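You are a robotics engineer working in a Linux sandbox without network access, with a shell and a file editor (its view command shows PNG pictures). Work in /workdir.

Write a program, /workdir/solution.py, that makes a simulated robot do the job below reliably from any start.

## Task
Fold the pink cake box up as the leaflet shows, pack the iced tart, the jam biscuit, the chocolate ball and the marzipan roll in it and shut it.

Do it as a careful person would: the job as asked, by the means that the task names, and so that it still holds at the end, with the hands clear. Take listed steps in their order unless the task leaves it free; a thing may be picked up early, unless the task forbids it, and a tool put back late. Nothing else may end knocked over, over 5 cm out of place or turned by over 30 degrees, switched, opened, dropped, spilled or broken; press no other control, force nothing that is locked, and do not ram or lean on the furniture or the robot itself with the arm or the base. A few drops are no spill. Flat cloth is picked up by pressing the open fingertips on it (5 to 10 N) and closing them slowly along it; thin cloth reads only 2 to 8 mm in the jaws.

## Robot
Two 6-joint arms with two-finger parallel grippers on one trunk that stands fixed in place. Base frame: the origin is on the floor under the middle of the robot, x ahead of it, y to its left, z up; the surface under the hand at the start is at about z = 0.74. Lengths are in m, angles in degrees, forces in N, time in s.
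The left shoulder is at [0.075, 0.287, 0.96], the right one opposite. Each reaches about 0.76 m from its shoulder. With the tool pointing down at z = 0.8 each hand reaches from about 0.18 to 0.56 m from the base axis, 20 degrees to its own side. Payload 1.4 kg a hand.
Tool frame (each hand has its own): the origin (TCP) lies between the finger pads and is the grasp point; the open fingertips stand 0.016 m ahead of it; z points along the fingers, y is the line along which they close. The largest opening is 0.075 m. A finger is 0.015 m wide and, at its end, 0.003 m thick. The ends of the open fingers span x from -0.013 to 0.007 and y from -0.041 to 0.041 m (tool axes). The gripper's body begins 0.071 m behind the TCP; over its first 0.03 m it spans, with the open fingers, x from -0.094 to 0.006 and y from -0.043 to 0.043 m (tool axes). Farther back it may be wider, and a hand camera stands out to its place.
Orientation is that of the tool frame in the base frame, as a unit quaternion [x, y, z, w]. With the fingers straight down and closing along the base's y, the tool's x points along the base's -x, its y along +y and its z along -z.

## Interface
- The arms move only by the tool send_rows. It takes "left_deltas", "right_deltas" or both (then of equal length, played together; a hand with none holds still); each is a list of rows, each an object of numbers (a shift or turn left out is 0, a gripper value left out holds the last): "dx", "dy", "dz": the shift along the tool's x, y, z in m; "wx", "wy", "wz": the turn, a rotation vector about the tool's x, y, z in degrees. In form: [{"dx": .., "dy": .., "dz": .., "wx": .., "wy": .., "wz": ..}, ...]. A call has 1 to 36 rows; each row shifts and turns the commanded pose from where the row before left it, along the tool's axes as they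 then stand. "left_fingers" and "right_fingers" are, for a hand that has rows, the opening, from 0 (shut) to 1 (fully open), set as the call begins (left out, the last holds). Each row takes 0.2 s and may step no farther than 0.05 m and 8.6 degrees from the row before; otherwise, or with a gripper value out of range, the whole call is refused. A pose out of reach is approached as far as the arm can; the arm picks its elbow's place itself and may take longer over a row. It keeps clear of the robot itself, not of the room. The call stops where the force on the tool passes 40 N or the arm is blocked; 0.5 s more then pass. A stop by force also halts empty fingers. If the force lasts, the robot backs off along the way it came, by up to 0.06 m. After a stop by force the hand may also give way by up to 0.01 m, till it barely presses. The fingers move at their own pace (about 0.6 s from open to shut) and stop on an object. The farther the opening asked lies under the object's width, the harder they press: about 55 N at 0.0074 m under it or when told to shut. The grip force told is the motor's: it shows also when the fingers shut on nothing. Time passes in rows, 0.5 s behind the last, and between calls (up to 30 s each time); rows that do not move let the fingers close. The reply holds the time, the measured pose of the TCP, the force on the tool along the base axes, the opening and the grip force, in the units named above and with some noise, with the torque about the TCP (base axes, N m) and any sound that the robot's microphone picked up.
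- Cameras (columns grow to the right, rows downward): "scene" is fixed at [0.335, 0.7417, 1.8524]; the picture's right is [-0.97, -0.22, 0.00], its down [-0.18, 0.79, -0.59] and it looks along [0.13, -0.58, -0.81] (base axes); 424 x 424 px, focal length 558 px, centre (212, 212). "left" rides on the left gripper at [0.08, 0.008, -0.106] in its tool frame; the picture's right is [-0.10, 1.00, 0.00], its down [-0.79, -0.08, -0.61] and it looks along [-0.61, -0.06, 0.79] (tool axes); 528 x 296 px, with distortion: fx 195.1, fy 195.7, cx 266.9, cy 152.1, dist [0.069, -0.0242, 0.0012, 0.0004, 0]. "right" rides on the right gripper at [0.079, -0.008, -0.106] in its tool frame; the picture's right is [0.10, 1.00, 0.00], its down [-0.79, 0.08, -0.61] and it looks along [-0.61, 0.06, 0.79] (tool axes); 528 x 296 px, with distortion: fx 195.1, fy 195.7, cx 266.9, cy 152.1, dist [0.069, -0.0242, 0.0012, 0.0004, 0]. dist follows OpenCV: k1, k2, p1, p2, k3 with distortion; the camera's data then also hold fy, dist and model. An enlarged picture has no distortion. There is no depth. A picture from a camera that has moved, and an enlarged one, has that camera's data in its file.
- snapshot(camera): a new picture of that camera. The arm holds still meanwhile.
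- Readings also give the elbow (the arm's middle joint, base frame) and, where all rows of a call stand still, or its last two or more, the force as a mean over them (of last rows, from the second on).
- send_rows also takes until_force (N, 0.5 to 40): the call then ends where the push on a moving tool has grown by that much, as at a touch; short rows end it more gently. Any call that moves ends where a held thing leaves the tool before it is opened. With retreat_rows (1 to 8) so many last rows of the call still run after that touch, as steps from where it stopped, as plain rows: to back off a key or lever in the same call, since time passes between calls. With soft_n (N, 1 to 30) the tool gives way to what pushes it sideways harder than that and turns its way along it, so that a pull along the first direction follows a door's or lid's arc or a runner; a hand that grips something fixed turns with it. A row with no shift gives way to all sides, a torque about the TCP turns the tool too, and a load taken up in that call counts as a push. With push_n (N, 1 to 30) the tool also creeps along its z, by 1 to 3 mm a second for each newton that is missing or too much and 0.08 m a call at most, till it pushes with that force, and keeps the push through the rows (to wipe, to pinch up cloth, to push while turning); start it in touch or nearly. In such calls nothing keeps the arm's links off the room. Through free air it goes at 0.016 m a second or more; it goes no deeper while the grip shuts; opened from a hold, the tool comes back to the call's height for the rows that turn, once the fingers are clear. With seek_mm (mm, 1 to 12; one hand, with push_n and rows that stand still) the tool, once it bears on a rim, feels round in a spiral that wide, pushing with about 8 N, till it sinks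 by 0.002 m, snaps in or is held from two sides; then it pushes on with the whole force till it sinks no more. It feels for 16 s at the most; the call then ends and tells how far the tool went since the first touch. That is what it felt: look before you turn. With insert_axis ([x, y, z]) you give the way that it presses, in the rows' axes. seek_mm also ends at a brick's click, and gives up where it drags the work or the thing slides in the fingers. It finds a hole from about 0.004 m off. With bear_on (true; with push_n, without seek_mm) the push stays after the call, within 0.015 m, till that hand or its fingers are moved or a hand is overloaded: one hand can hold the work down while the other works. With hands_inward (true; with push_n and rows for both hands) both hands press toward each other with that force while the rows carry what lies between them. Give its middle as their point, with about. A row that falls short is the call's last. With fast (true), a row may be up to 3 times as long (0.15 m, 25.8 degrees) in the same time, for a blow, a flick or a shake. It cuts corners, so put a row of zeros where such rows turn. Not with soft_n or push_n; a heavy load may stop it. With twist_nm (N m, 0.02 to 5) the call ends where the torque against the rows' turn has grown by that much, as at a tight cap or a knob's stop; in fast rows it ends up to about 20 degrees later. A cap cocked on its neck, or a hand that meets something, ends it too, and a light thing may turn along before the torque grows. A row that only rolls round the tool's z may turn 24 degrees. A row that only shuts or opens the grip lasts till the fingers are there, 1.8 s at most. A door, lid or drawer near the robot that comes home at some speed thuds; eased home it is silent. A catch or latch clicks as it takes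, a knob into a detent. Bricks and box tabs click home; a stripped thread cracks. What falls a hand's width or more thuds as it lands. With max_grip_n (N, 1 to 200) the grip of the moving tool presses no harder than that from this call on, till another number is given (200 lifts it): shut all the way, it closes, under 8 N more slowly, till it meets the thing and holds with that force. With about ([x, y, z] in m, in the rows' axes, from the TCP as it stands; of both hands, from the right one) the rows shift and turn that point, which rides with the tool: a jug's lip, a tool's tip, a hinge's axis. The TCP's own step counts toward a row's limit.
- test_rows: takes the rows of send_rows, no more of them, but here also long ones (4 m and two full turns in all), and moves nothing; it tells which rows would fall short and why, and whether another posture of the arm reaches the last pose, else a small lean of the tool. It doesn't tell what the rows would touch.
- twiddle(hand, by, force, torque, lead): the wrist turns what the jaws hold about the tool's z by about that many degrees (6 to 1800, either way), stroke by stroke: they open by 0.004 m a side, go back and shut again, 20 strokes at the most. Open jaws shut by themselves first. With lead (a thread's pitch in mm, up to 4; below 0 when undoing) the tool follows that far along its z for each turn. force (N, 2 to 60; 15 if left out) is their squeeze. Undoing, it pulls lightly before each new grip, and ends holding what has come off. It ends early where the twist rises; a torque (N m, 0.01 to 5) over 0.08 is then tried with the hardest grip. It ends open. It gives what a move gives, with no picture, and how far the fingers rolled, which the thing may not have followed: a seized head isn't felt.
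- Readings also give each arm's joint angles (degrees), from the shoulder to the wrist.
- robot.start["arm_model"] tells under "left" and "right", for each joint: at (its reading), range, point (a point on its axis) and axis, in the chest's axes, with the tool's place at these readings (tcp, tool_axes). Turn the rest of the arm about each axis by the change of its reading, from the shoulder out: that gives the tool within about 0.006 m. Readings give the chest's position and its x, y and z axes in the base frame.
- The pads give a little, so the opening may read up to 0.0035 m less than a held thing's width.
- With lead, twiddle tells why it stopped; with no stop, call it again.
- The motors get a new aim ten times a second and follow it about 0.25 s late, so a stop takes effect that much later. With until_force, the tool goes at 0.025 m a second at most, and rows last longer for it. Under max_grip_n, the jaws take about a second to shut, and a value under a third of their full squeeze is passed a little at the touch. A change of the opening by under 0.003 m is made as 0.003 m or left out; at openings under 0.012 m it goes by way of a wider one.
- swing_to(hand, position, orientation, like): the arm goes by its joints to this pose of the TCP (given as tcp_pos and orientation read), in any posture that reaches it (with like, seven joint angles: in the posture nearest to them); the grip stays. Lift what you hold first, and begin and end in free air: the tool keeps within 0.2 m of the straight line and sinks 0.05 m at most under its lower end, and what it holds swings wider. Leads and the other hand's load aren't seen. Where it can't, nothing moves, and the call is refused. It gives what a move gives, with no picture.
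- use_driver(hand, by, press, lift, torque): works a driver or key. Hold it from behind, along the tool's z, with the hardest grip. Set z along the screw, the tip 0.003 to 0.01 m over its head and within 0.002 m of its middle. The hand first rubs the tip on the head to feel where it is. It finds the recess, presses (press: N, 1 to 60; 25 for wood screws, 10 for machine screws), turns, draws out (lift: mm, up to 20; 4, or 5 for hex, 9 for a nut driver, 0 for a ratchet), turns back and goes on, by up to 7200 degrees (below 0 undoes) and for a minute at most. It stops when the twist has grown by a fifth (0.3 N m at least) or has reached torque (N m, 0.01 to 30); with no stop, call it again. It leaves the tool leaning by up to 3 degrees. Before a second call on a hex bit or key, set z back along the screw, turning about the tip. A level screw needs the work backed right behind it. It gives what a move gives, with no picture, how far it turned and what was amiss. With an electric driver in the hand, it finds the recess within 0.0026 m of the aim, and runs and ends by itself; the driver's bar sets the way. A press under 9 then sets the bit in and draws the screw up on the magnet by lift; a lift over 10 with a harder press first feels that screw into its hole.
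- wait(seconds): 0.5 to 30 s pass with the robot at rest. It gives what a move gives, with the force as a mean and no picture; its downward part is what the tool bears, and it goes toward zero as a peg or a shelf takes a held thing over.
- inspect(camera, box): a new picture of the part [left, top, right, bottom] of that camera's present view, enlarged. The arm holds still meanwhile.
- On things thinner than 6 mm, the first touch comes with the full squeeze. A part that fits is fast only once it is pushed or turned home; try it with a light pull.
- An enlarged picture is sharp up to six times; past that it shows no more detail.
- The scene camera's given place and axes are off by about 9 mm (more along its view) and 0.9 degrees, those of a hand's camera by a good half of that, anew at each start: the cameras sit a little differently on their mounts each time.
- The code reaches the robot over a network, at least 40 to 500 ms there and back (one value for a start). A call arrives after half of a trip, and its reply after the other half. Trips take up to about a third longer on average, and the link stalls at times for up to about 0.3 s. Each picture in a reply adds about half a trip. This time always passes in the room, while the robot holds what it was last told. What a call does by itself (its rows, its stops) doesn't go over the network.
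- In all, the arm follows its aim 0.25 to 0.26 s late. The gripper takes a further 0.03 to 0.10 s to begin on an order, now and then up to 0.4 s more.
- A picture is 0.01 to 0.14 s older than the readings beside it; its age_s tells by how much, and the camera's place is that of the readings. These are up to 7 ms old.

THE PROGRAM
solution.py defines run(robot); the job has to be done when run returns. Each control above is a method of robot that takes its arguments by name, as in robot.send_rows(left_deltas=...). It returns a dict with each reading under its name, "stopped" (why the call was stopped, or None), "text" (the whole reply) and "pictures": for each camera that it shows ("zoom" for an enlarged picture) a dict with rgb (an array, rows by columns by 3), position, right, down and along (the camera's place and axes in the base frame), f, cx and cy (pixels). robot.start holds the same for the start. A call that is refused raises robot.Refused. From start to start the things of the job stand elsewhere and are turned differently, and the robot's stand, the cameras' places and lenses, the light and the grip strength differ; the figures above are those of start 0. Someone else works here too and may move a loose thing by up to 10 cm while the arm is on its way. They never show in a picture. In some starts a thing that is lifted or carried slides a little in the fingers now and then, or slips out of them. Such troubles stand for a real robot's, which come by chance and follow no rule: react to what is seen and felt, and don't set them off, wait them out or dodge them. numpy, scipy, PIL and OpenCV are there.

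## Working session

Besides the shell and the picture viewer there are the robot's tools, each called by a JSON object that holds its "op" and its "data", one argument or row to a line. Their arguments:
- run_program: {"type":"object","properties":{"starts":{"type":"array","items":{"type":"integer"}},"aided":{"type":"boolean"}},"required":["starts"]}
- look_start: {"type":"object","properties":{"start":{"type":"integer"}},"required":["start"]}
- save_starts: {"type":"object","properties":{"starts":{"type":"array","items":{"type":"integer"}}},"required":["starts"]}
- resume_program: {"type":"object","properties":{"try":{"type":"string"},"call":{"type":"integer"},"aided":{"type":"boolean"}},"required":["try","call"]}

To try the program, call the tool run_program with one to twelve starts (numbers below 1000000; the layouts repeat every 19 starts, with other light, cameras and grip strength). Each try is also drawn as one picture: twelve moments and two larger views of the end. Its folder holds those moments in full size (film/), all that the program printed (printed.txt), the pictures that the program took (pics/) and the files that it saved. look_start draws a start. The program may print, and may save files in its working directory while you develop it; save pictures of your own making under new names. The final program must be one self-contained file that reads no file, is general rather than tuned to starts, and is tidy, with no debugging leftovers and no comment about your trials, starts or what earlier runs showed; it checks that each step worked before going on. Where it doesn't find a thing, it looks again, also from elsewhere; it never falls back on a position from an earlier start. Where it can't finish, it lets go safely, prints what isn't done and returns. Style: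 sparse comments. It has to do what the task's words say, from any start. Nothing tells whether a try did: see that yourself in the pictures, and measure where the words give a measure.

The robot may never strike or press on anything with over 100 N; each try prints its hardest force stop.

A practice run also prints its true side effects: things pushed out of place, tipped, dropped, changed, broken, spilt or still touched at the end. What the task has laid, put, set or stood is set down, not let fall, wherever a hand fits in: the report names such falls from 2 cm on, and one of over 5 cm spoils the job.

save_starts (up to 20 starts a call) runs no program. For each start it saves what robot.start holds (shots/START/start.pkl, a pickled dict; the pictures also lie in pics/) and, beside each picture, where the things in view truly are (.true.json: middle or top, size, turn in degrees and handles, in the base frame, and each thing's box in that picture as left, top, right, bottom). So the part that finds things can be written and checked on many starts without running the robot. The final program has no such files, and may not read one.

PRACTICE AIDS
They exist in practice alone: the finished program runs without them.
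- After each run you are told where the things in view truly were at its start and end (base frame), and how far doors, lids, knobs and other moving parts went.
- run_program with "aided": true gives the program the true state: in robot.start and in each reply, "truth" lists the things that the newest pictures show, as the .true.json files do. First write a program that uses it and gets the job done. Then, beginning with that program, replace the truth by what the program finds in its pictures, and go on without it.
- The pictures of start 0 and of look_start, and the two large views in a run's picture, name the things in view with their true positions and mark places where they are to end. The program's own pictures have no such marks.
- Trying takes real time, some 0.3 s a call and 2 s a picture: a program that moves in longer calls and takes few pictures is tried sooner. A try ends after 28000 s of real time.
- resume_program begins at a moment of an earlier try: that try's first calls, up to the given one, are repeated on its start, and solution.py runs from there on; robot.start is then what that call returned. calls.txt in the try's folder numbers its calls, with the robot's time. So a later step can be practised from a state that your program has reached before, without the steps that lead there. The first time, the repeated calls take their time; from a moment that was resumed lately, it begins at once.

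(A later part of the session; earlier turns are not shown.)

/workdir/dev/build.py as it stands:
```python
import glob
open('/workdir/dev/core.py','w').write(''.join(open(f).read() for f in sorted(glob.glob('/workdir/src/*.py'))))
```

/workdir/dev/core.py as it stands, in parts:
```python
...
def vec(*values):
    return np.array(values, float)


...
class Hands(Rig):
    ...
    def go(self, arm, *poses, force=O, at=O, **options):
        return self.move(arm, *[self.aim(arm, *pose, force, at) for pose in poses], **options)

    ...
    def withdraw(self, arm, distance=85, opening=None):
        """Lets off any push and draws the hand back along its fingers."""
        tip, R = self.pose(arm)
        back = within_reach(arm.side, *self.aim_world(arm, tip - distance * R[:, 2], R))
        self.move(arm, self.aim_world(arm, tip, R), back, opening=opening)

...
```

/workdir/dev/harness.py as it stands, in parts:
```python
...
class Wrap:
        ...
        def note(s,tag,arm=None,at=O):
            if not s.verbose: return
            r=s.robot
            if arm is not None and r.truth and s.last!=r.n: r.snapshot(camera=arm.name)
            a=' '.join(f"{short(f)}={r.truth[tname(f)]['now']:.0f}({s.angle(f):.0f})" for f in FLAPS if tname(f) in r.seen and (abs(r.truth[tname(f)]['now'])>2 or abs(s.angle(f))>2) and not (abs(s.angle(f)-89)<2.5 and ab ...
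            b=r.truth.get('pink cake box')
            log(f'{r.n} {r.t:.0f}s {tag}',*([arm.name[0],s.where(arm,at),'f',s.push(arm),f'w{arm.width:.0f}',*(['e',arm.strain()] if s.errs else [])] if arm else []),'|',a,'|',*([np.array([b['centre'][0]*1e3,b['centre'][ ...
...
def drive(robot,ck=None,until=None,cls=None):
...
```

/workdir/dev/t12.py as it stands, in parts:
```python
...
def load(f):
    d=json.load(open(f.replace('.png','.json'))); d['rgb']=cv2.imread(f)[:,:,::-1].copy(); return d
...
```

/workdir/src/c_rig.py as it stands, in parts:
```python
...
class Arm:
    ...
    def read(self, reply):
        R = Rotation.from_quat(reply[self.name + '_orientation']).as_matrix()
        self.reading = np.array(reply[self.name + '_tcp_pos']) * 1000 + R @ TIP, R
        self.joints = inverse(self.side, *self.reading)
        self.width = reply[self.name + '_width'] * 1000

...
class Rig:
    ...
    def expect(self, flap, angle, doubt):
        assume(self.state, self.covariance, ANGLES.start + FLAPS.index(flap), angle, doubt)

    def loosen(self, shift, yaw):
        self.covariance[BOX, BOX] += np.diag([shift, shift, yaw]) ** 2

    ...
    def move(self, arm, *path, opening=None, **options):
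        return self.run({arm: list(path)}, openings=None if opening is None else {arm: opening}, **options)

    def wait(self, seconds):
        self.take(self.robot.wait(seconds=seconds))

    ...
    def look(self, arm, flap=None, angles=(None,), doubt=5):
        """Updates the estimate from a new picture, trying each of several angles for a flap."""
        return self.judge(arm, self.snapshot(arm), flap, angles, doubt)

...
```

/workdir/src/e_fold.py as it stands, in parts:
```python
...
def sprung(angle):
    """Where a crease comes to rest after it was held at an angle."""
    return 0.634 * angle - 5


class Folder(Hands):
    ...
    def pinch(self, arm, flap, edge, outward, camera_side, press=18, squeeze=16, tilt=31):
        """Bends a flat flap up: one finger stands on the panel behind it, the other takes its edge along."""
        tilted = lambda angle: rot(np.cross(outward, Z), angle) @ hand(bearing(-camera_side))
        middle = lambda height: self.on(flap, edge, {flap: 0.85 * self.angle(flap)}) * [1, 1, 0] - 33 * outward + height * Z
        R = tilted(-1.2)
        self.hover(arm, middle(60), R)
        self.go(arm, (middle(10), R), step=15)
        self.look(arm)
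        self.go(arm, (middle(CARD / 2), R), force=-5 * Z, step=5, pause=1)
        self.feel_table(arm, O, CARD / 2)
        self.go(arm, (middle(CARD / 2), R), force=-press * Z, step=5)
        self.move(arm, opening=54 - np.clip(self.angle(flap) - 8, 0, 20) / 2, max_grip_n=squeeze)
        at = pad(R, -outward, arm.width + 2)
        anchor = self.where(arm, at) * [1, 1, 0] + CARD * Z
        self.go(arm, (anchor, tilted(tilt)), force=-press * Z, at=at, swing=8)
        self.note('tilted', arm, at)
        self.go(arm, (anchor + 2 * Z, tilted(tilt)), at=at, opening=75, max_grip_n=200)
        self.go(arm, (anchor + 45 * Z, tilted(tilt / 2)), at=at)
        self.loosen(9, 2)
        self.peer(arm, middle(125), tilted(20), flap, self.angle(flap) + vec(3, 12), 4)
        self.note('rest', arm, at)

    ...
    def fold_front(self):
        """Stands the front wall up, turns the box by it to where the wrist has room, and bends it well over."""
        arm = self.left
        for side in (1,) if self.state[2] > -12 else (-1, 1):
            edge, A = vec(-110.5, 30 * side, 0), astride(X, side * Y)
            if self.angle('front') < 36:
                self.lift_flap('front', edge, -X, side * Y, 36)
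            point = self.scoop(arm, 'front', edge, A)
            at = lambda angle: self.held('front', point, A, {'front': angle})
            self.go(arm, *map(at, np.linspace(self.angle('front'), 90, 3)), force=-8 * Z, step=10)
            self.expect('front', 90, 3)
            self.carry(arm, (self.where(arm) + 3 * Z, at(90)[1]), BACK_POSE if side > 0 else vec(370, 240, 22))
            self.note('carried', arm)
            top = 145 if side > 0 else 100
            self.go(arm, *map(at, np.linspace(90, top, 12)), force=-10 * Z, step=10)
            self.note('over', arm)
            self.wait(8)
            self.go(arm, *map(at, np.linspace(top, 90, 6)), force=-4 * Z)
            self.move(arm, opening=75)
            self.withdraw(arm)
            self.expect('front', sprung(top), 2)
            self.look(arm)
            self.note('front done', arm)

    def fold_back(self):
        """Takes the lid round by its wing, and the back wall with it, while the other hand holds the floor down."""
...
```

```bash
cd /workdir; cut -c1-200 runs/072_start6/log.txt | head -24; cd dev; python3 - <<'E'
import pickle
from core import *
d,n,T=pickle.load(open('../runs/070_start6/ck_fold_ears.pkl','rb'))
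for k,v in T.items():
    if 'right' in k or k=='pink cake box' or k=='front wall': print(k,{a:b for a,b in v.items() if a not in('name','box','boxes')})
E
```

```text
229 370s stood r [-65.2 -46.8  36. ] f [1.8 0.2 0.1] w0 | front=92(83) back=59(57) lw=35(37) rfe=85(87) rbe=88(86) | [379 222   2]  [370 230   2]
238 392s lifted r [  -3.2 -144.4   53.5] f [0.2 1.2 0.8] w75 | front=86(83) back=59(56) ro=13(0) rt=55(0) ri=16(0) rfe=85(86) rbe=88(86) | [379 223   2]  [369 228   2]
241 396s rest r [  -6.4 -217.8   67.7] f [ 0.  0. -0.] w75 | front=86(80) back=59(56) lw=35(37) rt=28(21) ri=4(8) rfe=85(86) rbe=88(86) | [379 223   2]  [368 228   2]
243 398s before r [   0.4 -185.     3.5] f [ 0.1 -0.7  1.4] w56 | front=86(80) back=59(56) lw=35(37) rt=28(21) ri=4(8) rfe=85(86) rbe=88(86) | [379 223   2]  [368 228   2]
245 402s under r [   2.2 -144.9   38.1] f [-0.1  0.   1.6] w56 | front=86(80) back=59(56) ro=22(2) rt=39(21) ri=8(8) rfe=85(86) rbe=88(86) | [379 223   2]  [368 228   2]
247 406s up r [  1.9 -75.   74.3] f [-0.4  0.5  0.1] w56 | front=85(80) back=59(56) ro=84(2) rt=40(21) ri=8(8) rfe=89(86) rbe=89(86) | [379 223   2]  [368 228   2]
250 415s rest r [   1.  -202.9   80.9] f [0. 0. 0.] w56 | front=85(80) back=59(56) lw=35(37) ro=47(46) rt=28(28) ri=5(8) rfe=85(86) rbe=88(86) | [379 223   2]  [368 228   2]
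257 425s ear gripped l [47.  87.3 39.3] f [ 0.1 -0.1 -1.2] w1 | back=59(57) lid=-38(-36) lw=35(35) ro=46(47) rt=28(29) ri=5(8) rfe=85(86) | [379 221   1]  [371 227   2]
259 429s ear down l [24.7 89.  26.6] f [  5.3  -0.7 -15.2] w1 | front=85(80) lid=-38(-36) lw=35(35) ro=46(47) rt=28(29) ri=5(8) | [379 221   1]  [371 227   2]
263 435s behind r [  -3.1 -179.6   56.8] f [-0.3 -0.9  1.5] w48 | front=85(76) lw=35(35) ro=46(44) rt=28(32) ri=5(8) rfe=85(86) | [379 221   1]  [370 227   2]
265 438s 115 r [ -2.3 -96.5  71.2] f [ 0.2  1.  -0.2] w48 | lw=35(35) ro=80(44) rt=37(32) ri=7(8) rfe=88(86) | [379 221   1]  [370 227   2]
267 441s 180 r [ -1.5 -72.5  50.5] f [ 0.3  0.5 -1.7] w48 | front=84(76) lw=35(35) ro=90(44) rt=69(32) ri=14(8) rfe=90(86) | [379 221   1]  [370 227   2]
269 443s fork 200 r [ -1.8 -75.4  38.3] f [ 0.3  0.1 -3. ] w44 | front=84(76) lw=35(35) ro=87(44) rt=81(32) ri=29(8) rfe=89(86) | [379 221   1]  [370 227   2]
271 444s fork 220 r [ -1.7 -78.3  27.8] f [ 0.  -0.6 -2.3] w38 | front=84(76) lw=35(35) ro=88(44) rt=84(32) ri=47(8) rfe=89(86) | [379 221   1]  [370 227   2]
273 446s fork 240 r [ -1.9 -81.1  20.9] f [-0.2 -0.9 -1.9] w25 | front=84(76) lw=35(35) ro=88(44) rt=84(32) ri=68(8) rfe=89(86) | [379 221   1]  [370 227   2]
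276 449s squeezed r [ -5.4 -86.1  17.8] f [-0.6  0.6 -1.6] w6 | front=84(76) lw=35(35) ro=90(44) rt=72(32) ri=108(8) rfe=90(86) | [379 221   1]  [370 227   2]
279 455s slid r [ -7.8 -87.2   0. ] f [ -0.8  -0.1 -10.4] w6 | front=84(76) lw=35(35) ro=90(44) rt=76(32) ri=105(8) rfe=90(86) | [379 221   1]  [370 227   2]
283 459s squeezed r [-10.5 -86.9  22. ] f [ 0.3  1.  -1.4] w6 | front=84(76) lw=35(35) ro=90(44) rt=75(32) ri=105(8) rfe=90(86) | [379 222   1]  [370 227   2]
286 465s slid r [-11.8 -87.8  -0. ] f [ -0.4  -0.2 -10.5] w6 | front=84(76) lw=35(35) ro=90(44) rt=79(32) ri=102(8) rfe=90(86) | [379 222   1]  [370 227   2]
290 470s squeezed r [ -9.5 -86.6   6.5] f [-0.3 -0.2  0.6] w6 | front=84(76) lw=35(35) ro=90(44) rt=78(32) ri=102(8) rfe=90(86) | [379 222   1]  [370 227   2]
293 476s slid r [-11.2 -87.6   0.1] f [ -0.2  -0.1 -10.8] w6 | front=84(76) lw=35(35) ro=90(44) rt=79(32) ri=101(8) rfe=90(86) | [379 222   1]  [370 227   2]
297 480s squeezed r [-10.8 -86.8  17.7] f [ 0.2  0.6 -0.7] w6 | front=84(76) lw=35(35) ro=90(44) rt=79(32) ri=102(8) rfe=90(86) | [379 222   1]  [370 227   2]
300 486s slid r [-12.1 -87.5  -0.1] f [ -0.3  -0.2 -10.6] w6 | front=84(76) lw=35(35) ro=90(44) rt=81(32) ri=100(8) rfe=90(86) | [379 222   1]  [370 227   2]
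304 490s squeezed r [-10.  -86.4   4.5] f [ 0.   0.3 -0.1] w6 | front=84(76) lw=35(35) ro=90(44) rt=80(32) ri=100(8) rfe=90(86) | [379 222   1]  [370 227   2]
pink cake box {'centre': [0.379, 0.222, 0.741], 'size': [0.181, 0.117, 0.002], 'yaw': -88.0, 'tilt': 0, 'foot_top_z': [0.74, 0.742]}
right outer wall {'centre': [0.382, 0.105, 0.741], 'moves': 'turns', 'axis': [-1.0, -0.03, 0.0], 'pivot': [0.381, 0.131, 0.741], 'now': 0.3, 'shut_open': [90.0, 0.0]}
right wall top {'centre': [0.383, 0.077, 0.741], 'moves': 'turns', 'axis': [-1.0, -0.03, 0.0], 'pivot': [0.383, 0.079, 0.741], 'now': 0.0, 'shut_open': [90.0, 0.0]}
right front ear {'centre': [0.345, 0.13, 0.769], 'handles': [[0.366, 0.129, 0.768]], 'moves': 'turns', 'axis': [-0.14, 0.0, 0.99], 'pivot': [0.319, 0.132, 0.767], 'now': 84.7, 'shut_open': [90.0, 0.0]}
right inner wall {'centre': [0.384, 0.049, 0.741], 'handles': [[0.384, 0.031, 0.742]], 'moves': 'turns', 'axis': [-1.0, -0.03, 0.0], 'pivot': [0.383, 0.075, 0.741], 'now': -0.0, 'shut_open': [90.0, 0.0]}
front wall {'centre': [0.317, 0.22, 0.766], 'moves': 'turns', 'axis': [-0.03, 1.0, 0.0], 'pivot': [0.32, 0.221, 0.741], 'now': 81.9, 'shut_open': [90.0, 0.0]}
right back ear {'centre': [0.431, 0.134, 0.775], 'handles': [[0.411, 0.133, 0.783]], 'moves': 'turns', 'axis': [-0.52, -0.01, -0.86], 'pivot': [0.454, 0.136, 0.764], 'now': 87.7, 'shut_open': [90.0, 0.0]}
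right lid wing {'centre': [0.523, 0.124, 0.807], 'handles': [[0.535, 0.108, 0.812]], 'moves': 'turns', 'axis': [-0.93, -0.03, -0.37], 'pivot': [0.519, 0.144, 0.806], 'now': 0.1, 'shut_open': [90.0, 0.0]}
```

```bash
cd /workdir; for r in 070_start6 070_start2 070_start9 064_start0; do echo "== $r"; sed -n '1,/ck fold_ears/p' runs/$r/log.txt | grep -e ' over ' -e 'front done' -e 'back done' -e swept -e ' held ' -e behind -e ' rest ' | grep 'front=' | sed -E 's/^([0-9]+) ([0-9]+s) ([a-z ]+) [lr] .*(front=[-0-9]*).*/\2 \3 \4/' | tr '\n' ';'; echo; done
```

```text
== 070_start6
60s rest front=14;77s rest front=24;92s rest front=35;106s rest front=41;123s over front=144;137s front done front=86;200s over front=86;213s held front=86;219s back done front=86;264s behind front=86;268s swept front=77;275s held front=77;283s rest front=77;293s swept front=77;300s held front=77;304s rest front=77;326s behind front=77;330s swept front=82;337s held front=82;342s rest front=82;348s behind front=82;353s swept front=82;360s held front=82;364s rest front=82;
== 070_start2
81s rest front=16;99s rest front=24;114s rest front=37;132s over front=98;146s front done front=57;168s over front=144;184s front done front=86;249s over front=86;262s held front=86;268s back done front=86;314s behind front=86;318s swept front=78;324s held front=78;333s rest front=78;344s swept front=78;351s held front=78;356s rest front=78;378s behind front=78;383s swept front=80;390s held front=80;396s rest front=80;401s behind front=80;406s swept front=80;413s held front=80;417s rest front=80;
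== 070_start9
32s rest front=14;53s rest front=24;74s rest front=30;92s rest front=39;115s over front=144;132s front done front=86;210s over front=86;224s held front=86;232s back done front=86;284s behind front=86;288s swept front=78;296s held front=78;305s rest front=78;313s behind front=78;317s swept front=78;325s held front=78;331s rest front=78;356s behind front=78;362s swept front=80;369s held front=80;375s rest front=80;383s behind front=80;388s swept front=80;395s held front=80;401s rest front=80;
== 064_start0
47s rest front=14;65s rest front=23;84s rest front=29;99s rest front=38;119s over front=145;135s front done front=86;201s over front=86;214s held front=86;221s back done front=86;267s behind front=86;271s swept front=79;278s held front=79;287s rest front=79;293s behind front=79;297s swept front=79;304s held front=79;309s rest front=79;332s behind front=79;337s swept front=81;344s held front=80;349s rest front=80;355s behind front=80;360s swept front=80;367s held front=80;372s rest front=80;
```

```bash
cd /workdir; cp -r src bak/src_072; python3 - <<'E'
p='src/e_fold.py'; s=open(p).read()
old=s[s.index("            top = 145 if side > 0 else 100"):s.index("            self.look(arm)\n            self.note('front done'")]
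new='''            top = 145 if side > 0 else 100
            self.go(arm, *map(at, np.linspace(90, top, 12)), force=-10 * Z, step=10)
            if side > 0:
                self.go(arm, (vec(-22, point[1], 9), at(top)[1]), force=-6 * Z, opening=12, step=5)
            self.note('over', arm)
            self.wait(8)
            self.go(arm, *map(at, np.linspace(top, 90, 6)), opening=16)
            self.move(arm, opening=75)
            self.withdraw(arm)
            self.expect('front', 94 if side > 0 else sprung(top), 4)
            self.loosen(3, 2)
'''
s=s.replace(old,new); open(p,'w').write(s)
E
python3 dev/build.py; cat > solution.py <<'E'
import sys; sys.path.insert(0,'/workdir/dev')
from harness import *
@guard
def run(robot):
    drive(robot,until='fold_left_side')
E
sed -n '/fold_right_side/,/fold_left_side/p' runs/064_start0/log.txt | cut -c1-170 | tail -16
```

```text
281 495s rest l [ -3.  212.4  67.5] f [-0.  0. -0.] w75 | front=87(83) lt=34(34) li=4(6) | [375 221   3]  [366 234   4]
283 497s before l [ -0.3 180.4  10.7] f [-0.6  0.5  0.5] w56 | lt=34(34) li=4(6) lbe=84(83) | [375 221   3]  [366 234   4]
285 501s under l [ -0.5 146.5  37.3] f [-0.3  0.   1.1] w56 | lo=15(0) lt=46(34) li=6(6) lbe=84(83) | [375 221   3]  [366 234   4]
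287 504s up l [ 0.7 79.5 71.7] f [-0.5 -1.1 -0.7] w56 | lo=71(0) lt=56(34) li=9(6) lbe=88(83) | [375 221   3]  [366 234   4]
290 514s rest l [  0.  203.9  81.7] f [-0.  0.  0.] w56 | front=87(83) back=89(86) lo=39(38) lt=34(33) li=4(10) | [375 221   4]  [366 234   4]
292 515s behind l [ -6.1 180.5  58.5] f [0.  0.2 0.7] w48 | front=87(83) back=89(86) lo=39(38) lt=34(33) li=4(10) | [375 221   4]  [366 234   4]
294 519s 115 l [-4.6 99.  70.5] f [ 0.1 -0.8 -0. ] w48 | lo=72(38) lt=45(33) li=6(10) lbe=88(83) | [375 221   4]  [366 234   4]
296 521s 180 l [-3.4 77.3 43.5] f [ 0.2 -0.1 -0.7] w48 | lo=77(38) lt=90(33) li=13(10) lbe=89(83) | [375 221   4]  [366 234   4]
298 523s fork 200 l [-3.5 78.3 39.4] f [ 1.2 -0.4 -6.8] w44 | lo=77(38) lt=61(33) li=55(10) lbe=89(83) | [375 221   4]  [366 234   4]
300 525s fork 220 l [-3.9 77.1 30. ] f [ 1.1  1.  -6.4] w37 | lo=84(38) lt=44(33) li=87(10) lbe=89(83) | [375 221   4]  [366 234   4]
302 527s fork 240 l [-8.3 85.4 15. ] f [-0.2  0.7  0.9] w24 | lo=89(38) lt=79(33) li=87(10) lbe=90(83) | [375 221   4]  [366 234   4]
305 530s squeezed l [-9.5 85.8 15.1] f [ 0.1 -0.1 -0.2] w6 | lo=90(38) lt=73(33) li=107(10) lbe=90(83) | [375 221   4]  [366 234   4]
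  # 307 ['heard: click, click']
308 534s slid l [-12.3  86.1   1.3] f [-0.3  0.1 -8.7] w6 | lo=90(38) lt=89(33) li=92(10) lbe=90(83) | [375 221   4]  [366 234   4]
  look#315 l ok=True shift 5 n122 sp0.023 bare0.01 su10 0.5s
== ck fold_left_side call 320 t 552.9
```

{"op": "run_program", "data": {
  "starts": [6,2,9,1,13],
  "aided": true
}}

```text
start 6: the program ran to its end; ended at 516 s after 307 calls; force stops 1, the hardest at 40 N; side effects: cakebox left back ear is still touched; cakebox right side is still touched; cakebox right roll is still touched; cakebox right inner is still touched; picture: runs/073_start6/film.png
truly, at the start (base frame, m): pink cake box middle [0.306, 0.212, 0.741], turned -71.0 degrees; iced tart middle [0.419, -0.12, 0.756], turned -98.0 degrees; pink cake box inside top [0.309, 0.214, 0.742], turned -71.0 degrees; jam biscuit middle [0.405, -0.215, 0.756], turned -98.0 degrees; chocolate ball middle [0.3, -0.103, 0.759], turned -98.0 degrees; marzipan roll middle [0.286, -0.198, 0.756], turned -92.0 degrees; cake sheet middle [0.352, -0.159, 0.744], turned -98.0 degrees; pink cake box right outer wall middle [0.344, 0.102, 0.741], turned to -0.0 degrees (shut 90.0, open 0.0); pink cake box right wall top middle [0.353, 0.075, 0.741], turned to 0.0 degrees (shut 90.0, open 0.0); pink cake box right front ear middle [0.265, 0.077, 0.741], turned to -0.0 degrees (shut 90.0, open 0.0); pink cake box right inner wall middle [0.362, 0.049, 0.741], turned to 0.0 degrees (shut 90.0, open 0.0); pink cake box front wall middle [0.226, 0.185, 0.741], turned to 0.0 degrees (shut 90.0, open 0.0); pink cake box right back ear middle [0.421, 0.132, 0.741], turned to 0.0 degrees (shut 90.0, open 0.0); pink cake box back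 wall middle [0.386, 0.24, 0.741], turned to -0.0 degrees (shut 90.0, open 0.0); pink cake box right lid wing middle [0.5, 0.172, 0.741], turned to 0.0 degrees (shut 90.0, open 0.0); pink cake box left outer wall middle [0.267, 0.323, 0.741], turned to -0.0 degrees (shut 90.0, open 0.0)
truly, at the end (base frame, m): pink cake box middle [0.377, 0.222, 0.741], turned -87.0 degrees; iced tart middle [0.419, -0.12, 0.756], turned -98.0 degrees; pink cake box inside top [0.381, 0.222, 0.742], turned -87.0 degrees; jam biscuit middle [0.405, -0.215, 0.756], turned -98.0 degrees; chocolate ball middle [0.3, -0.103, 0.759], turned -98.0 degrees; marzipan roll middle [0.286, -0.198, 0.756], turned -92.0 degrees; pink cake box right wall top middle [0.382, 0.133, 0.794], turned to 52.5 degrees (shut 90.0, open 0.0); pink cake box left back ear middle [0.405, 0.311, 0.765], turned to 91.7 degrees (shut 90.0, open 0.0); pink cake box right inner wall middle [0.382, 0.136, 0.77], turned to 125.7 degrees (shut 90.0, open 0.0); pink cake box right outer wall middle [0.382, 0.131, 0.767], turned to 90.5 degrees (shut 90.0, open 0.0); pink cake box right front ear middle [0.346, 0.132, 0.768], turned to 90.0 degrees (shut 90.0, open 0.0); pink cake box left outer wall middle [0.371, 0.338, 0.741], turned to 0.1 degrees (shut 90.0, open 0.0); pink cake box left front ear middle [0.337, 0.309, 0.768], turned to 87.6 degrees (shut 90.0, open 0.0); pink cake box right back ear middle [0.414, 0.135, 0.765], turned to 90.0 degrees (shut 90.0, open 0.0); pink cake box left wall top middle [0.37, 0.367, 0.741], turned to -0.0 degrees (shut 90.0, open 0.0); pink cake box left inner wall middle [0.369, 0.395, 0.741], turned to -0.0 degrees (shut 90.0, open 0.0)
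truly, parts that move: pink cake box right outer wall turns from 90 (shut) to 0 (open) degrees: -0 at the start, -0 to 90.5 on the way, 90.5 at the end; pink cake box right wall top turns from 90 (shut) to 0 (open) degrees: 0 at the start, -0.1 to 69.1 on the way, 52.5 at the end; pink cake box right front ear turns from 90 (shut) to 0 (open) degrees: -0 at the start, -12.2 to 138.5 on the way, 90 at the end; pink cake box right inner wall turns from 90 (shut) to 0 (open) degrees: 0 at the start, -0.1 to 127.6 on the way, 125.7 at the end; pink cake box front wall turns from 90 (shut) to 0 (open) degrees: 0 at the start, 0 to 146.7 on the way, 83.6 at the end; pink cake box right back ear turns from 90 (shut) to 0 (open) degrees: 0 at the start, -5.8 to 154.2 on the way, 90 at the end; pink cake box back wall turns from 90 (shut) to 0 (open) degrees: -0 at the start, -0.1 to 140.4 on the way, 91.6 at the end; pink cake box right lid wing turns from 90 (shut) to 0 (open) degrees: 0 at the start, 0 to 0.2 on the way, 0.2 at the end
FAILED in fold_right_side

start 2: the program ran to its end; ended at 605 s after 362 calls; force stops 3, the hardest at 40 N; side effects: cakebox left back ear is still touched; cakebox right side is still touched; cakebox right inner is still touched; picture: runs/073_start2/film.png
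truly, at the start (base frame, m): pink cake box middle [0.37, 0.208, 0.741], turned -114.0 degrees; iced tart middle [0.441, -0.298, 0.756], turned 111.0 degrees; pink cake box inside top [0.374, 0.207, 0.742], turned -114.0 degrees; jam biscuit middle [0.407, -0.208, 0.756], turned 111.0 degrees; chocolate ball middle [0.553, -0.255, 0.759], turned 111.0 degrees; marzipan roll middle [0.519, -0.166, 0.756], turned 117.0 degrees; pink cake box right outer wall middle [0.323, 0.101, 0.741], turned to -0.0 degrees (shut 90.0, open 0.0); pink cake box right wall top middle [0.312, 0.075, 0.741], turned to 0.0 degrees (shut 90.0, open 0.0); pink cake box right front ear middle [0.249, 0.137, 0.741], turned to -0.0 degrees (shut 90.0, open 0.0); pink cake box right inner wall middle [0.301, 0.05, 0.741], turned to 0.0 degrees (shut 90.0, open 0.0); pink cake box right back ear middle [0.401, 0.071, 0.741], turned to 0.0 degrees (shut 90.0, open 0.0); pink cake box front wall middle [0.293, 0.242, 0.741], turned to 0.0 degrees (shut 90.0, open 0.0); pink cake box back wall middle [0.448, 0.175, 0.741], turned to -0.0 degrees (shut 90.0, open 0.0); pink cake box right lid wing middle [0.485, 0.047, 0.741], turned to 0.0 degrees (shut 90.0, open 0.0); pink cake box lid middle [0.524, 0.141, 0.741], turned to 0.0 degrees (shut 90.0, open 0.0); pink cake box left outer wall middle [0.417, 0.316, 0.741], turned to -0.0 degrees (shut 90.0, open 0.0)
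truly, at the end (base frame, m): pink cake box middle [0.368, 0.228, 0.741], turned -87.0 degrees; iced tart middle [0.441, -0.298, 0.756], turned 111.0 degrees; pink cake box inside top [0.372, 0.228, 0.742], turned -87.0 degrees; jam biscuit middle [0.407, -0.208, 0.756], turned 111.0 degrees; chocolate ball middle [0.553, -0.255, 0.759], turned 111.0 degrees; marzipan roll middle [0.519, -0.166, 0.756], turned 117.0 degrees; pink cake box right inner wall middle [0.372, 0.141, 0.769], turned to 113.6 degrees (shut 90.0, open 0.0); pink cake box right outer wall middle [0.372, 0.137, 0.767], turned to 90.1 degrees (shut 90.0, open 0.0); pink cake box left back ear middle [0.396, 0.317, 0.765], turned to 91.6 degrees (shut 90.0, open 0.0); pink cake box right wall top middle [0.372, 0.139, 0.794], turned to 66.6 degrees (shut 90.0, open 0.0); pink cake box right front ear middle [0.337, 0.137, 0.768], turned to 89.6 degrees (shut 90.0, open 0.0); pink cake box right back ear middle [0.404, 0.141, 0.765], turned to 89.6 degrees (shut 90.0, open 0.0); pink cake box left outer wall middle [0.362, 0.344, 0.741], turned to 0.2 degrees (shut 90.0, open 0.0); pink cake box left front ear middle [0.328, 0.314, 0.768], turned to 90.0 degrees (shut 90.0, open 0.0); pink cake box left wall top middle [0.361, 0.373, 0.741], turned to 0.0 degrees (shut 90.0, open 0.0); pink cake box left inner wall middle [0.359, 0.4, 0.741], turned to 0.0 degrees (shut 90.0, open 0.0)
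truly, parts that move: pink cake box right outer wall turns from 90 (shut) to 0 (open) degrees: -0 at the start, -0.2 to 90.5 on the way, 90.1 at the end; pink cake box right wall top turns from 90 (shut) to 0 (open) degrees: 0 at the start, 0 to 77.1 on the way, 66.6 at the end; pink cake box right front ear turns from 90 (shut) to 0 (open) degrees: -0 at the start, -11.2 to 142.4 on the way, 89.6 at the end; pink cake box right inner wall turns from 90 (shut) to 0 (open) degrees: 0 at the start, 0 to 116.5 on the way, 113.6 at the end; pink cake box right back ear turns from 90 (shut) to 0 (open) degrees: 0 at the start, -6.2 to 153.6 on the way, 89.6 at the end; pink cake box front wall turns from 90 (shut) to 0 (open) degrees: 0 at the start, 0 to 146.2 on the way, 85.1 at the end; pink cake box back wall turns from 90 (shut) to 0 (open) degrees: -0 at the start, -0.1 to 140.6 on the way, 91.8 at the end; pink cake box right lid wing turns from 90 (shut) to 0 (open) degrees: 0 at the start, 0 to 0.9 on the way, 0.8 at the end
FAILED in fold_right_side

start 9: the program ran to its end; ended at 585 s after 293 calls; force stops 0; side effects: cakebox right front ear is still touched; cakebox right back ear is still touched; cakebox left back ear is still touched; picture: runs/073_start9/film.png
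truly, at the start (base frame, m): pink cake box middle [0.344, 0.248, 0.741], turned -80.0 degrees; iced tart middle [0.216, -0.127, 0.756], turned 2.0 degrees; pink cake box inside top [0.348, 0.248, 0.742], turned -80.0 degrees; jam biscuit middle [0.312, -0.123, 0.756], turned 2.0 degrees; chocolate ball middle [0.221, -0.247, 0.759], turned 2.0 degrees; marzipan roll middle [0.317, -0.243, 0.756], turned 8.0 degrees; cake sheet middle [0.266, -0.185, 0.744], turned 2.0 degrees; pink cake box right front ear middle [0.281, 0.121, 0.741], turned to -0.0 degrees (shut 90.0, open 0.0); pink cake box right outer wall middle [0.363, 0.132, 0.741], turned to -0.0 degrees (shut 90.0, open 0.0); pink cake box right wall top middle [0.368, 0.104, 0.741], turned to 0.0 degrees (shut 90.0, open 0.0); pink cake box right inner wall middle [0.373, 0.077, 0.741], turned to 0.0 degrees (shut 90.0, open 0.0); pink cake box front wall middle [0.261, 0.234, 0.741], turned to 0.0 degrees (shut 90.0, open 0.0); pink cake box right back ear middle [0.445, 0.149, 0.741], turned to 0.0 degrees (shut 90.0, open 0.0); pink cake box back wall middle [0.427, 0.262, 0.741], turned to -0.0 degrees (shut 90.0, open 0.0); pink cake box left front ear middle [0.243, 0.346, 0.741], turned to -0.0 degrees (shut 90.0, open 0.0); pink cake box left outer wall middle [0.324, 0.363, 0.741], turned to -0.0 degrees (shut 90.0, open 0.0)
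truly, at the end (base frame, m): pink cake box middle [0.379, 0.222, 0.741], turned -86.0 degrees; iced tart middle [0.216, -0.127, 0.756], turned 2.0 degrees; pink cake box inside top [0.383, 0.222, 0.742], turned -86.0 degrees; jam biscuit middle [0.312, -0.123, 0.756], turned 2.0 degrees; marzipan roll middle [0.317, -0.243, 0.756], turned 8.0 degrees; pink cake box left back ear middle [0.404, 0.312, 0.765], turned to 89.4 degrees (shut 90.0, open 0.0); pink cake box right front ear middle [0.351, 0.13, 0.766], turned to 87.8 degrees (shut 90.0, open 0.0); pink cake box right outer wall middle [0.387, 0.105, 0.741], turned to 0.0 degrees (shut 90.0, open 0.0); pink cake box right back ear middle [0.417, 0.135, 0.765], turned to 87.3 degrees (shut 90.0, open 0.0); pink cake box left outer wall middle [0.37, 0.338, 0.741], turned to 0.4 degrees (shut 90.0, open 0.0); pink cake box left front ear middle [0.338, 0.308, 0.766], turned to 87.9 degrees (shut 90.0, open 0.0); pink cake box right wall top middle [0.389, 0.077, 0.741], turned to 1.1 degrees (shut 90.0, open 0.0); pink cake box left wall top middle [0.368, 0.367, 0.741], turned to 0.0 degrees (shut 90.0, open 0.0); pink cake box right inner wall middle [0.391, 0.049, 0.742], turned to -0.2 degrees (shut 90.0, open 0.0); pink cake box left inner wall middle [0.366, 0.394, 0.741], turned to -0.0 degrees (shut 90.0, open 0.0); pink cake box left lid wing middle [0.454, 0.326, 0.848], turned to 35.1 degrees (shut 90.0, open 0.0)
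truly, parts that move: pink cake box right front ear turns from 90 (shut) to 0 (open) degrees: -0 at the start, -13 to 142.1 on the way, 87.8 at the end; pink cake box right outer wall turns from 90 (shut) to 0 (open) degrees: -0 at the start, -0.1 to 1.3 on the way, 0 at the end; pink cake box right wall top turns from 90 (shut) to 0 (open) degrees: 0 at the start, -0.4 to 7.7 on the way, 1.1 at the end; pink cake box right inner wall turns from 90 (shut) to 0 (open) degrees: 0 at the start, -0.3 to 7.7 on the way, -0.2 at the end; pink cake box front wall turns from 90 (shut) to 0 (open) degrees: 0 at the start, 0 to 147.1 on the way, 87.8 at the end; pink cake box right back ear turns from 90 (shut) to 0 (open) degrees: 0 at the start, -1.8 to 148.6 on the way, 87.3 at the end; pink cake box back wall turns from 90 (shut) to 0 (open) degrees: -0 at the start, -0.3 to 138.1 on the way, 91.8 at the end; pink cake box left front ear turns from 90 (shut) to 0 (open) degrees: -0 at the start, -13 to 148.8 on the way, 87.9 at the end
FAILED in fold_right_side

start 1: the program ran to its end; ended at 490 s after 309 calls; force stops 0; side effects: cakebox is still touched; cakebox left back ear is still touched; cakebox right side is still touched; cakebox right inner is still touched; picture: runs/073_start1/film.png
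truly, at the start (base frame, m): pink cake box middle [0.386, 0.184, 0.741], turned -56.0 degrees; iced tart middle [0.561, -0.219, 0.756], turned 177.0 degrees; pink cake box inside top [0.389, 0.186, 0.742], turned -56.0 degrees; jam biscuit middle [0.465, -0.213, 0.756], turned 177.0 degrees; chocolate ball middle [0.568, -0.099, 0.759], turned 177.0 degrees; marzipan roll middle [0.472, -0.093, 0.756], turned -177.0 degrees; pink cake box front wall middle [0.316, 0.138, 0.741], turned to 0.0 degrees (shut 90.0, open 0.0); pink cake box back wall middle [0.456, 0.231, 0.741], turned to -0.0 degrees (shut 90.0, open 0.0); pink cake box left outer wall middle [0.321, 0.282, 0.741], turned to -0.0 degrees (shut 90.0, open 0.0); pink cake box left front ear middle [0.254, 0.233, 0.741], turned to -0.0 degrees (shut 90.0, open 0.0); pink cake box right outer wall middle [0.451, 0.087, 0.741], turned to -0.0 degrees (shut 90.0, open 0.0); pink cake box right front ear middle [0.38, 0.043, 0.741], turned to -0.0 degrees (shut 90.0, open 0.0); pink cake box left wall top middle [0.306, 0.305, 0.741], turned to 0.0 degrees (shut 90.0, open 0.0); pink cake box right wall top middle [0.466, 0.063, 0.741], turned to 0.0 degrees (shut 90.0, open 0.0); pink cake box left back ear middle [0.392, 0.325, 0.741], turned to 0.0 degrees (shut 90.0, open 0.0); pink cake box right back ear middle [0.518, 0.135, 0.741], turned to 0.0 degrees (shut 90.0, open 0.0)
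truly, at the end (base frame, m): pink cake box middle [0.377, 0.212, 0.741], turned -88.0 degrees; iced tart middle [0.561, -0.219, 0.756], turned 177.0 degrees; pink cake box inside top [0.381, 0.212, 0.742], turned -88.0 degrees; chocolate ball middle [0.568, -0.099, 0.759], turned 177.0 degrees; marzipan roll middle [0.472, -0.093, 0.756], turned -177.0 degrees; pink cake box right outer wall middle [0.38, 0.121, 0.767], turned to 90.3 degrees (shut 90.0, open 0.0); pink cake box right inner wall middle [0.38, 0.125, 0.77], turned to 117.1 degrees (shut 90.0, open 0.0); pink cake box left back ear middle [0.407, 0.3, 0.765], turned to 91.8 degrees (shut 90.0, open 0.0); pink cake box right front ear middle [0.345, 0.122, 0.768], turned to 89.7 degrees (shut 90.0, open 0.0); pink cake box right wall top middle [0.38, 0.123, 0.794], turned to 62.9 degrees (shut 90.0, open 0.0); pink cake box right back ear middle [0.412, 0.124, 0.765], turned to 89.7 degrees (shut 90.0, open 0.0); pink cake box left outer wall middle [0.374, 0.329, 0.741], turned to 0.4 degrees (shut 90.0, open 0.0); pink cake box left front ear middle [0.339, 0.299, 0.768], turned to 90.5 degrees (shut 90.0, open 0.0); pink cake box left wall top middle [0.373, 0.357, 0.741], turned to -0.0 degrees (shut 90.0, open 0.0); pink cake box left inner wall middle [0.372, 0.385, 0.742], turned to -0.0 degrees (shut 90.0, open 0.0); pink cake box left lid wing middle [0.457, 0.312, 0.848], turned to 34.7 degrees (shut 90.0, open 0.0)
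truly, parts that move: pink cake box front wall turns from 90 (shut) to 0 (open) degrees: 0 at the start, 0 to 147 on the way, 86.4 at the end; pink cake box back wall turns from 90 (shut) to 0 (open) degrees: -0 at the start, -0.2 to 135.4 on the way, 91.8 at the end; pink cake box left outer wall turns from 90 (shut) to 0 (open) degrees: -0 at the start, -0 to 1 on the way, 0.4 at the end; pink cake box left front ear turns from 90 (shut) to 0 (open) degrees: -0 at the start, -12.9 to 154.3 on the way, 90.5 at the end; pink cake box right outer wall turns from 90 (shut) to 0 (open) degrees: -0 at the start, -0 to 90.4 on the way, 90.3 at the end; pink cake box right front ear turns from 90 (shut) to 0 (open) degrees: -0 at the start, -12.9 to 145.6 on the way, 89.7 at the end; pink cake box left wall top turns from 90 (shut) to 0 (open) degrees: 0 at the start, 0 to 0.1 on the way, -0 at the end; pink cake box right wall top turns from 90 (shut) to 0 (open) degrees: 0 at the start, -0.1 to 73.1 on the way, 62.9 at the end
FAILED in fold_right_side

start 13: the program ran to its end; ended at 608 s after 337 calls; force stops 0; side effects: cakebox left back ear is still touched; cakebox right side is still touched; cakebox right inner is still touched; picture: runs/073_start13/film.png
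truly, at the start (base frame, m): pink cake box middle [0.364, 0.221, 0.741], turned -141.0 degrees; iced tart middle [0.468, -0.179, 0.756], turned -45.0 degrees; pink cake box inside top [0.366, 0.217, 0.742], turned -141.0 degrees; jam biscuit middle [0.536, -0.247, 0.756], turned -45.0 degrees; chocolate ball middle [0.384, -0.265, 0.759], turned -45.0 degrees; marzipan roll middle [0.452, -0.332, 0.756], turned -39.0 degrees; pink cake box right back ear middle [0.328, 0.084, 0.741], turned to 0.0 degrees (shut 90.0, open 0.0); pink cake box right outer wall middle [0.273, 0.146, 0.741], turned to -0.0 degrees (shut 90.0, open 0.0); pink cake box right wall top middle [0.251, 0.128, 0.741], turned to 0.0 degrees (shut 90.0, open 0.0); pink cake box right inner wall middle [0.23, 0.111, 0.741], turned to 0.0 degrees (shut 90.0, open 0.0); pink cake box back wall middle [0.417, 0.155, 0.741], turned to -0.0 degrees (shut 90.0, open 0.0); pink cake box right lid wing middle [0.393, 0.024, 0.741], turned to 0.0 degrees (shut 90.0, open 0.0); pink cake box right front ear middle [0.223, 0.212, 0.741], turned to -0.0 degrees (shut 90.0, open 0.0); pink cake box lid middle [0.47, 0.091, 0.741], turned to 0.0 degrees (shut 90.0, open 0.0); pink cake box front wall middle [0.31, 0.286, 0.741], turned to 0.0 degrees (shut 90.0, open 0.0); pink cake box left back ear middle [0.505, 0.229, 0.741], turned to 0.0 degrees (shut 90.0, open 0.0)
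truly, at the end (base frame, m): pink cake box middle [0.384, 0.22, 0.741], turned -90.0 degrees; iced tart middle [0.468, -0.179, 0.756], turned -45.0 degrees; pink cake box inside top [0.388, 0.22, 0.742], turned -90.0 degrees; jam biscuit middle [0.536, -0.247, 0.756], turned -45.0 degrees; chocolate ball middle [0.384, -0.265, 0.759], turned -45.0 degrees; marzipan roll middle [0.452, -0.332, 0.756], turned -39.0 degrees; pink cake box right outer wall middle [0.383, 0.129, 0.767], turned to 90.0 degrees (shut 90.0, open 0.0); pink cake box right inner wall middle [0.383, 0.134, 0.768], turned to 98.4 degrees (shut 90.0, open 0.0); pink cake box left back ear middle [0.417, 0.308, 0.765], turned to 91.2 degrees (shut 90.0, open 0.0); pink cake box right front ear middle [0.349, 0.132, 0.767], turned to 89.6 degrees (shut 90.0, open 0.0); pink cake box right wall top middle [0.383, 0.132, 0.793], turned to 82.2 degrees (shut 90.0, open 0.0); pink cake box right back ear middle [0.416, 0.131, 0.765], turned to 89.6 degrees (shut 90.0, open 0.0); pink cake box left outer wall middle [0.385, 0.337, 0.741], turned to 0.3 degrees (shut 90.0, open 0.0); pink cake box left front ear middle [0.35, 0.31, 0.767], turned to 86.8 degrees (shut 90.0, open 0.0); pink cake box left wall top middle [0.385, 0.365, 0.741], turned to -0.0 degrees (shut 90.0, open 0.0); pink cake box left inner wall middle [0.385, 0.393, 0.741], turned to -0.0 degrees (shut 90.0, open 0.0)
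truly, parts that move: pink cake box right back ear turns from 90 (shut) to 0 (open) degrees: 0 at the start, -1.8 to 149.4 on the way, 89.6 at the end; pink cake box right outer wall turns from 90 (shut) to 0 (open) degrees: -0 at the start, -0.1 to 90.3 on the way, 90 at the end; pink cake box right wall top turns from 90 (shut) to 0 (open) degrees: 0 at the start, 0 to 83.4 on the way, 82.2 at the end; pink cake box right inner wall turns from 90 (shut) to 0 (open) degrees: 0 at the start, 0 to 108 on the way, 98.4 at the end; pink cake box back wall turns from 90 (shut) to 0 (open) degrees: -0 at the start, -0.2 to 138.1 on the way, 91.8 at the end; pink cake box right lid wing turns from 90 (shut) to 0 (open) degrees: 0 at the start, 0 to 1.2 on the way, 1 at the end; pink cake box right front ear turns from 90 (shut) to 0 (open) degrees: -0 at the start, -11.8 to 146 on the way, 89.6 at the end; pink cake box lid turns from 90 (shut) to 0 (open) degrees: 0 at the start, -72.3 to 0.1 on the way, -37.5 at the end
FAILED in fold_right_side
```

```bash
cd /workdir; for s in 6 2 9 1 13; do echo "== $s"; grep -e '  #' -e ' over l' -e 'front done' -e stood -e Failure -e 'ok=False' runs/073_start$s/log.txt | grep -v -e 'raise ' | cut -c1-150; done
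```

```text
== 6
  # 70 ["left hand out of reach, approached as far as the arm can: row 7 (row 7: the arm would meet the robot's body; short by 0.005 m and 0.0 degrees
  # 72 ["left hand out of reach, approached as far as the arm can: row 1 (row 1: the arm would meet the robot's body; short by 0.013 m and 0.0 degrees
82 116s over l [-22.   35.3   9.4] f [-0.6 -1.5 -6.6] w12 | front=146(90) lfe=-9(0) rfe=-9(0) | [409 177  75]  [403 174  75]
87 130s front done l [-59.   26.2 114. ] f [ 0.  0. -0.] w75 | front=83(92) | [412 182  75]  [400 180  76]
128 193s over l [ 4.  95.8 82.3] f [-0.4 -2.  -7. ] w1 | front=83(95) back=140(0) lid=-77(0) lbe=-4(-0) lw=62(63) rbe=-4(-0) | [407 177  78]  [405 186
  # 132 ['stopped in row 1 (right hand): the force on the tool passed its limit at 40 N (the readings are from after the stop); the commanded pose is 
219 366s stood r [-63.4 -47.1  41.5] f [ 2.2  0.8 -1.8] w0 | front=92(86) back=62(60) rfe=81(87) rbe=91(86) | [377 219   2]  [367 226   3]
core.Failure: the right tabs do not click
== 2
  # 75 ['stopped in row 1 (left hand): the force on the tool passed its limit at 40 N (the readings are from after the stop); the commanded pose is no
  # 88 ['stopped in row 1 (left hand): the force on the tool passed its limit at 40 N (the readings are from after the stop); the commanded pose is no
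119 167s over l [-54.6 -25.9  32.6] f [ -1.6  -1.8 -12.6] w2 | front=99(90) | [356 232  12]  [356 240  22]
124 181s front done l [-87.5 -26.7 113.2] f [-0. -0. -0.] w75 | front=53(52) | [376 238  14]  [383 236  13]
137 204s over l [-23.6  26.6  13.4] f [-0.1  0.4 -6.6] w12 | front=146(90) lfe=-8(0) rfe=-8(0) | [400 180  76]  [403 174  75]
142 218s front done l [-61.1  24.2 118.4] f [-0.  0.  0.] w75 | front=80(91) | [402 186  76]  [403 177  76]
185 285s over l [11.6 99.8 78.3] f [-3.2  0.1 -2.2] w1 | front=80(92) back=140(0) lid=-73(0) lbe=-5(-0) lw=62(61) rbe=-5(-0) | [395 180  80]  [399 182
  # 189 ['stopped in row 1 (right hand): the force on the tool passed its limit at 40 N (the readings are from after the stop); the commanded pose is 
274 459s stood r [-64.5 -48.8  36.5] f [ 2.   0.6 -0.5] w0 | front=92(84) back=61(60) rfe=84(87) rbe=91(86) | [368 227   3]  [368 224   2]
core.Failure: the right tabs do not click
== 9
70 120s over l [-26.6  30.1   9.8] f [ 1.7 -0.1 -5.8] w12 | front=146(90) lfe=-10(0) rfe=-10(0) | [407 177  74]  [403 174  75]
75 137s front done l [-63.2  25.7 111.8] f [0. 0. 0.] w75 | front=84(91) | [408 181  74]  [402 177  75]
116 213s over l [14.9 95.9 80.1] f [-2.8 -0.5 -4.5] w1 | front=84(92) back=138(0) lid=-73(0) lw=63(67) | [401 176  77]  [397 181  73]
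205 414s stood r [-65.7 -45.   33.9] f [2.1 0.3 0.3] w0 | front=92(84) back=59(57) rfe=84(87) rbe=88(86) | [379 224   2]  [372 226   3]
  look#226 r ok=False shift 0 n114 sp0.146 bare0.02 su12 0.9s ro=0(47) rt=-0(31) ri=-0(7)
core.Failure: the right tabs do not click
== 1
82 107s over l [-25.9  29.2  13.9] f [ 0.7 -0.3 -6.4] w12 | front=146(90) lfe=-9(0) rfe=-9(0) | [407 167  74]  [403 174  75]
87 121s front done l [-62.2  25.3 121. ] f [-0.  0.  0.] w75 | front=82(92) | [410 175  73]  [398 178  76]
132 185s over l [17.9 97.3 81.1] f [-5.   1.6 -1.5] w1 | front=82(93) back=135(0) lid=-71(0) lw=62(63) | [403 168  77]  [398 183  73]
221 353s stood r [-65.5 -45.2  35.9] f [ 2.3  0.2 -0.3] w0 | front=92(82) back=58(57) lbe=86(89) rfe=85(87) rbe=89(86) | [377 213   2]  [368 223   3]
core.Failure: the right tabs do not click
== 13
93 147s over l [-58.3 -28.   32.1] f [ -0.1  -1.1 -10.6] w2 | front=100(90) | [371 231  13]  [356 240  22]
98 162s front done l [-88.6 -27.9 115.3] f [-0.  0.  0.] w75 | front=54(52) | [394 239  15]  [381 237  15]
111 185s over l [-27.6  28.   12.9] f [ 1.8 -0.1 -5.7] w12 | front=146(90) lfe=-9(-0) rfe=-9(0) | [418 180  75]  [403 174  75]
116 200s front done l [-63.   24.5 121.9] f [-0. -0. -0.] w75 | front=81(91) | [419 187  75]  [401 176  74]
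160 270s over l [11.4 99.2 82.7] f [-2.4 -1.  -4.6] w1 | front=81(92) back=138(0) lid=-72(0) lw=62(63) | [411 183  79]  [403 196  76]
249 454s stood r [-63.  -44.6  38. ] f [ 2.   0.6 -0.9] w0 | front=92(83) back=59(58) lbe=86(89) rfe=86(87) rbe=88(86) | [384 217   0]  [371 227   2]
core.Failure: the right tabs do not click
```

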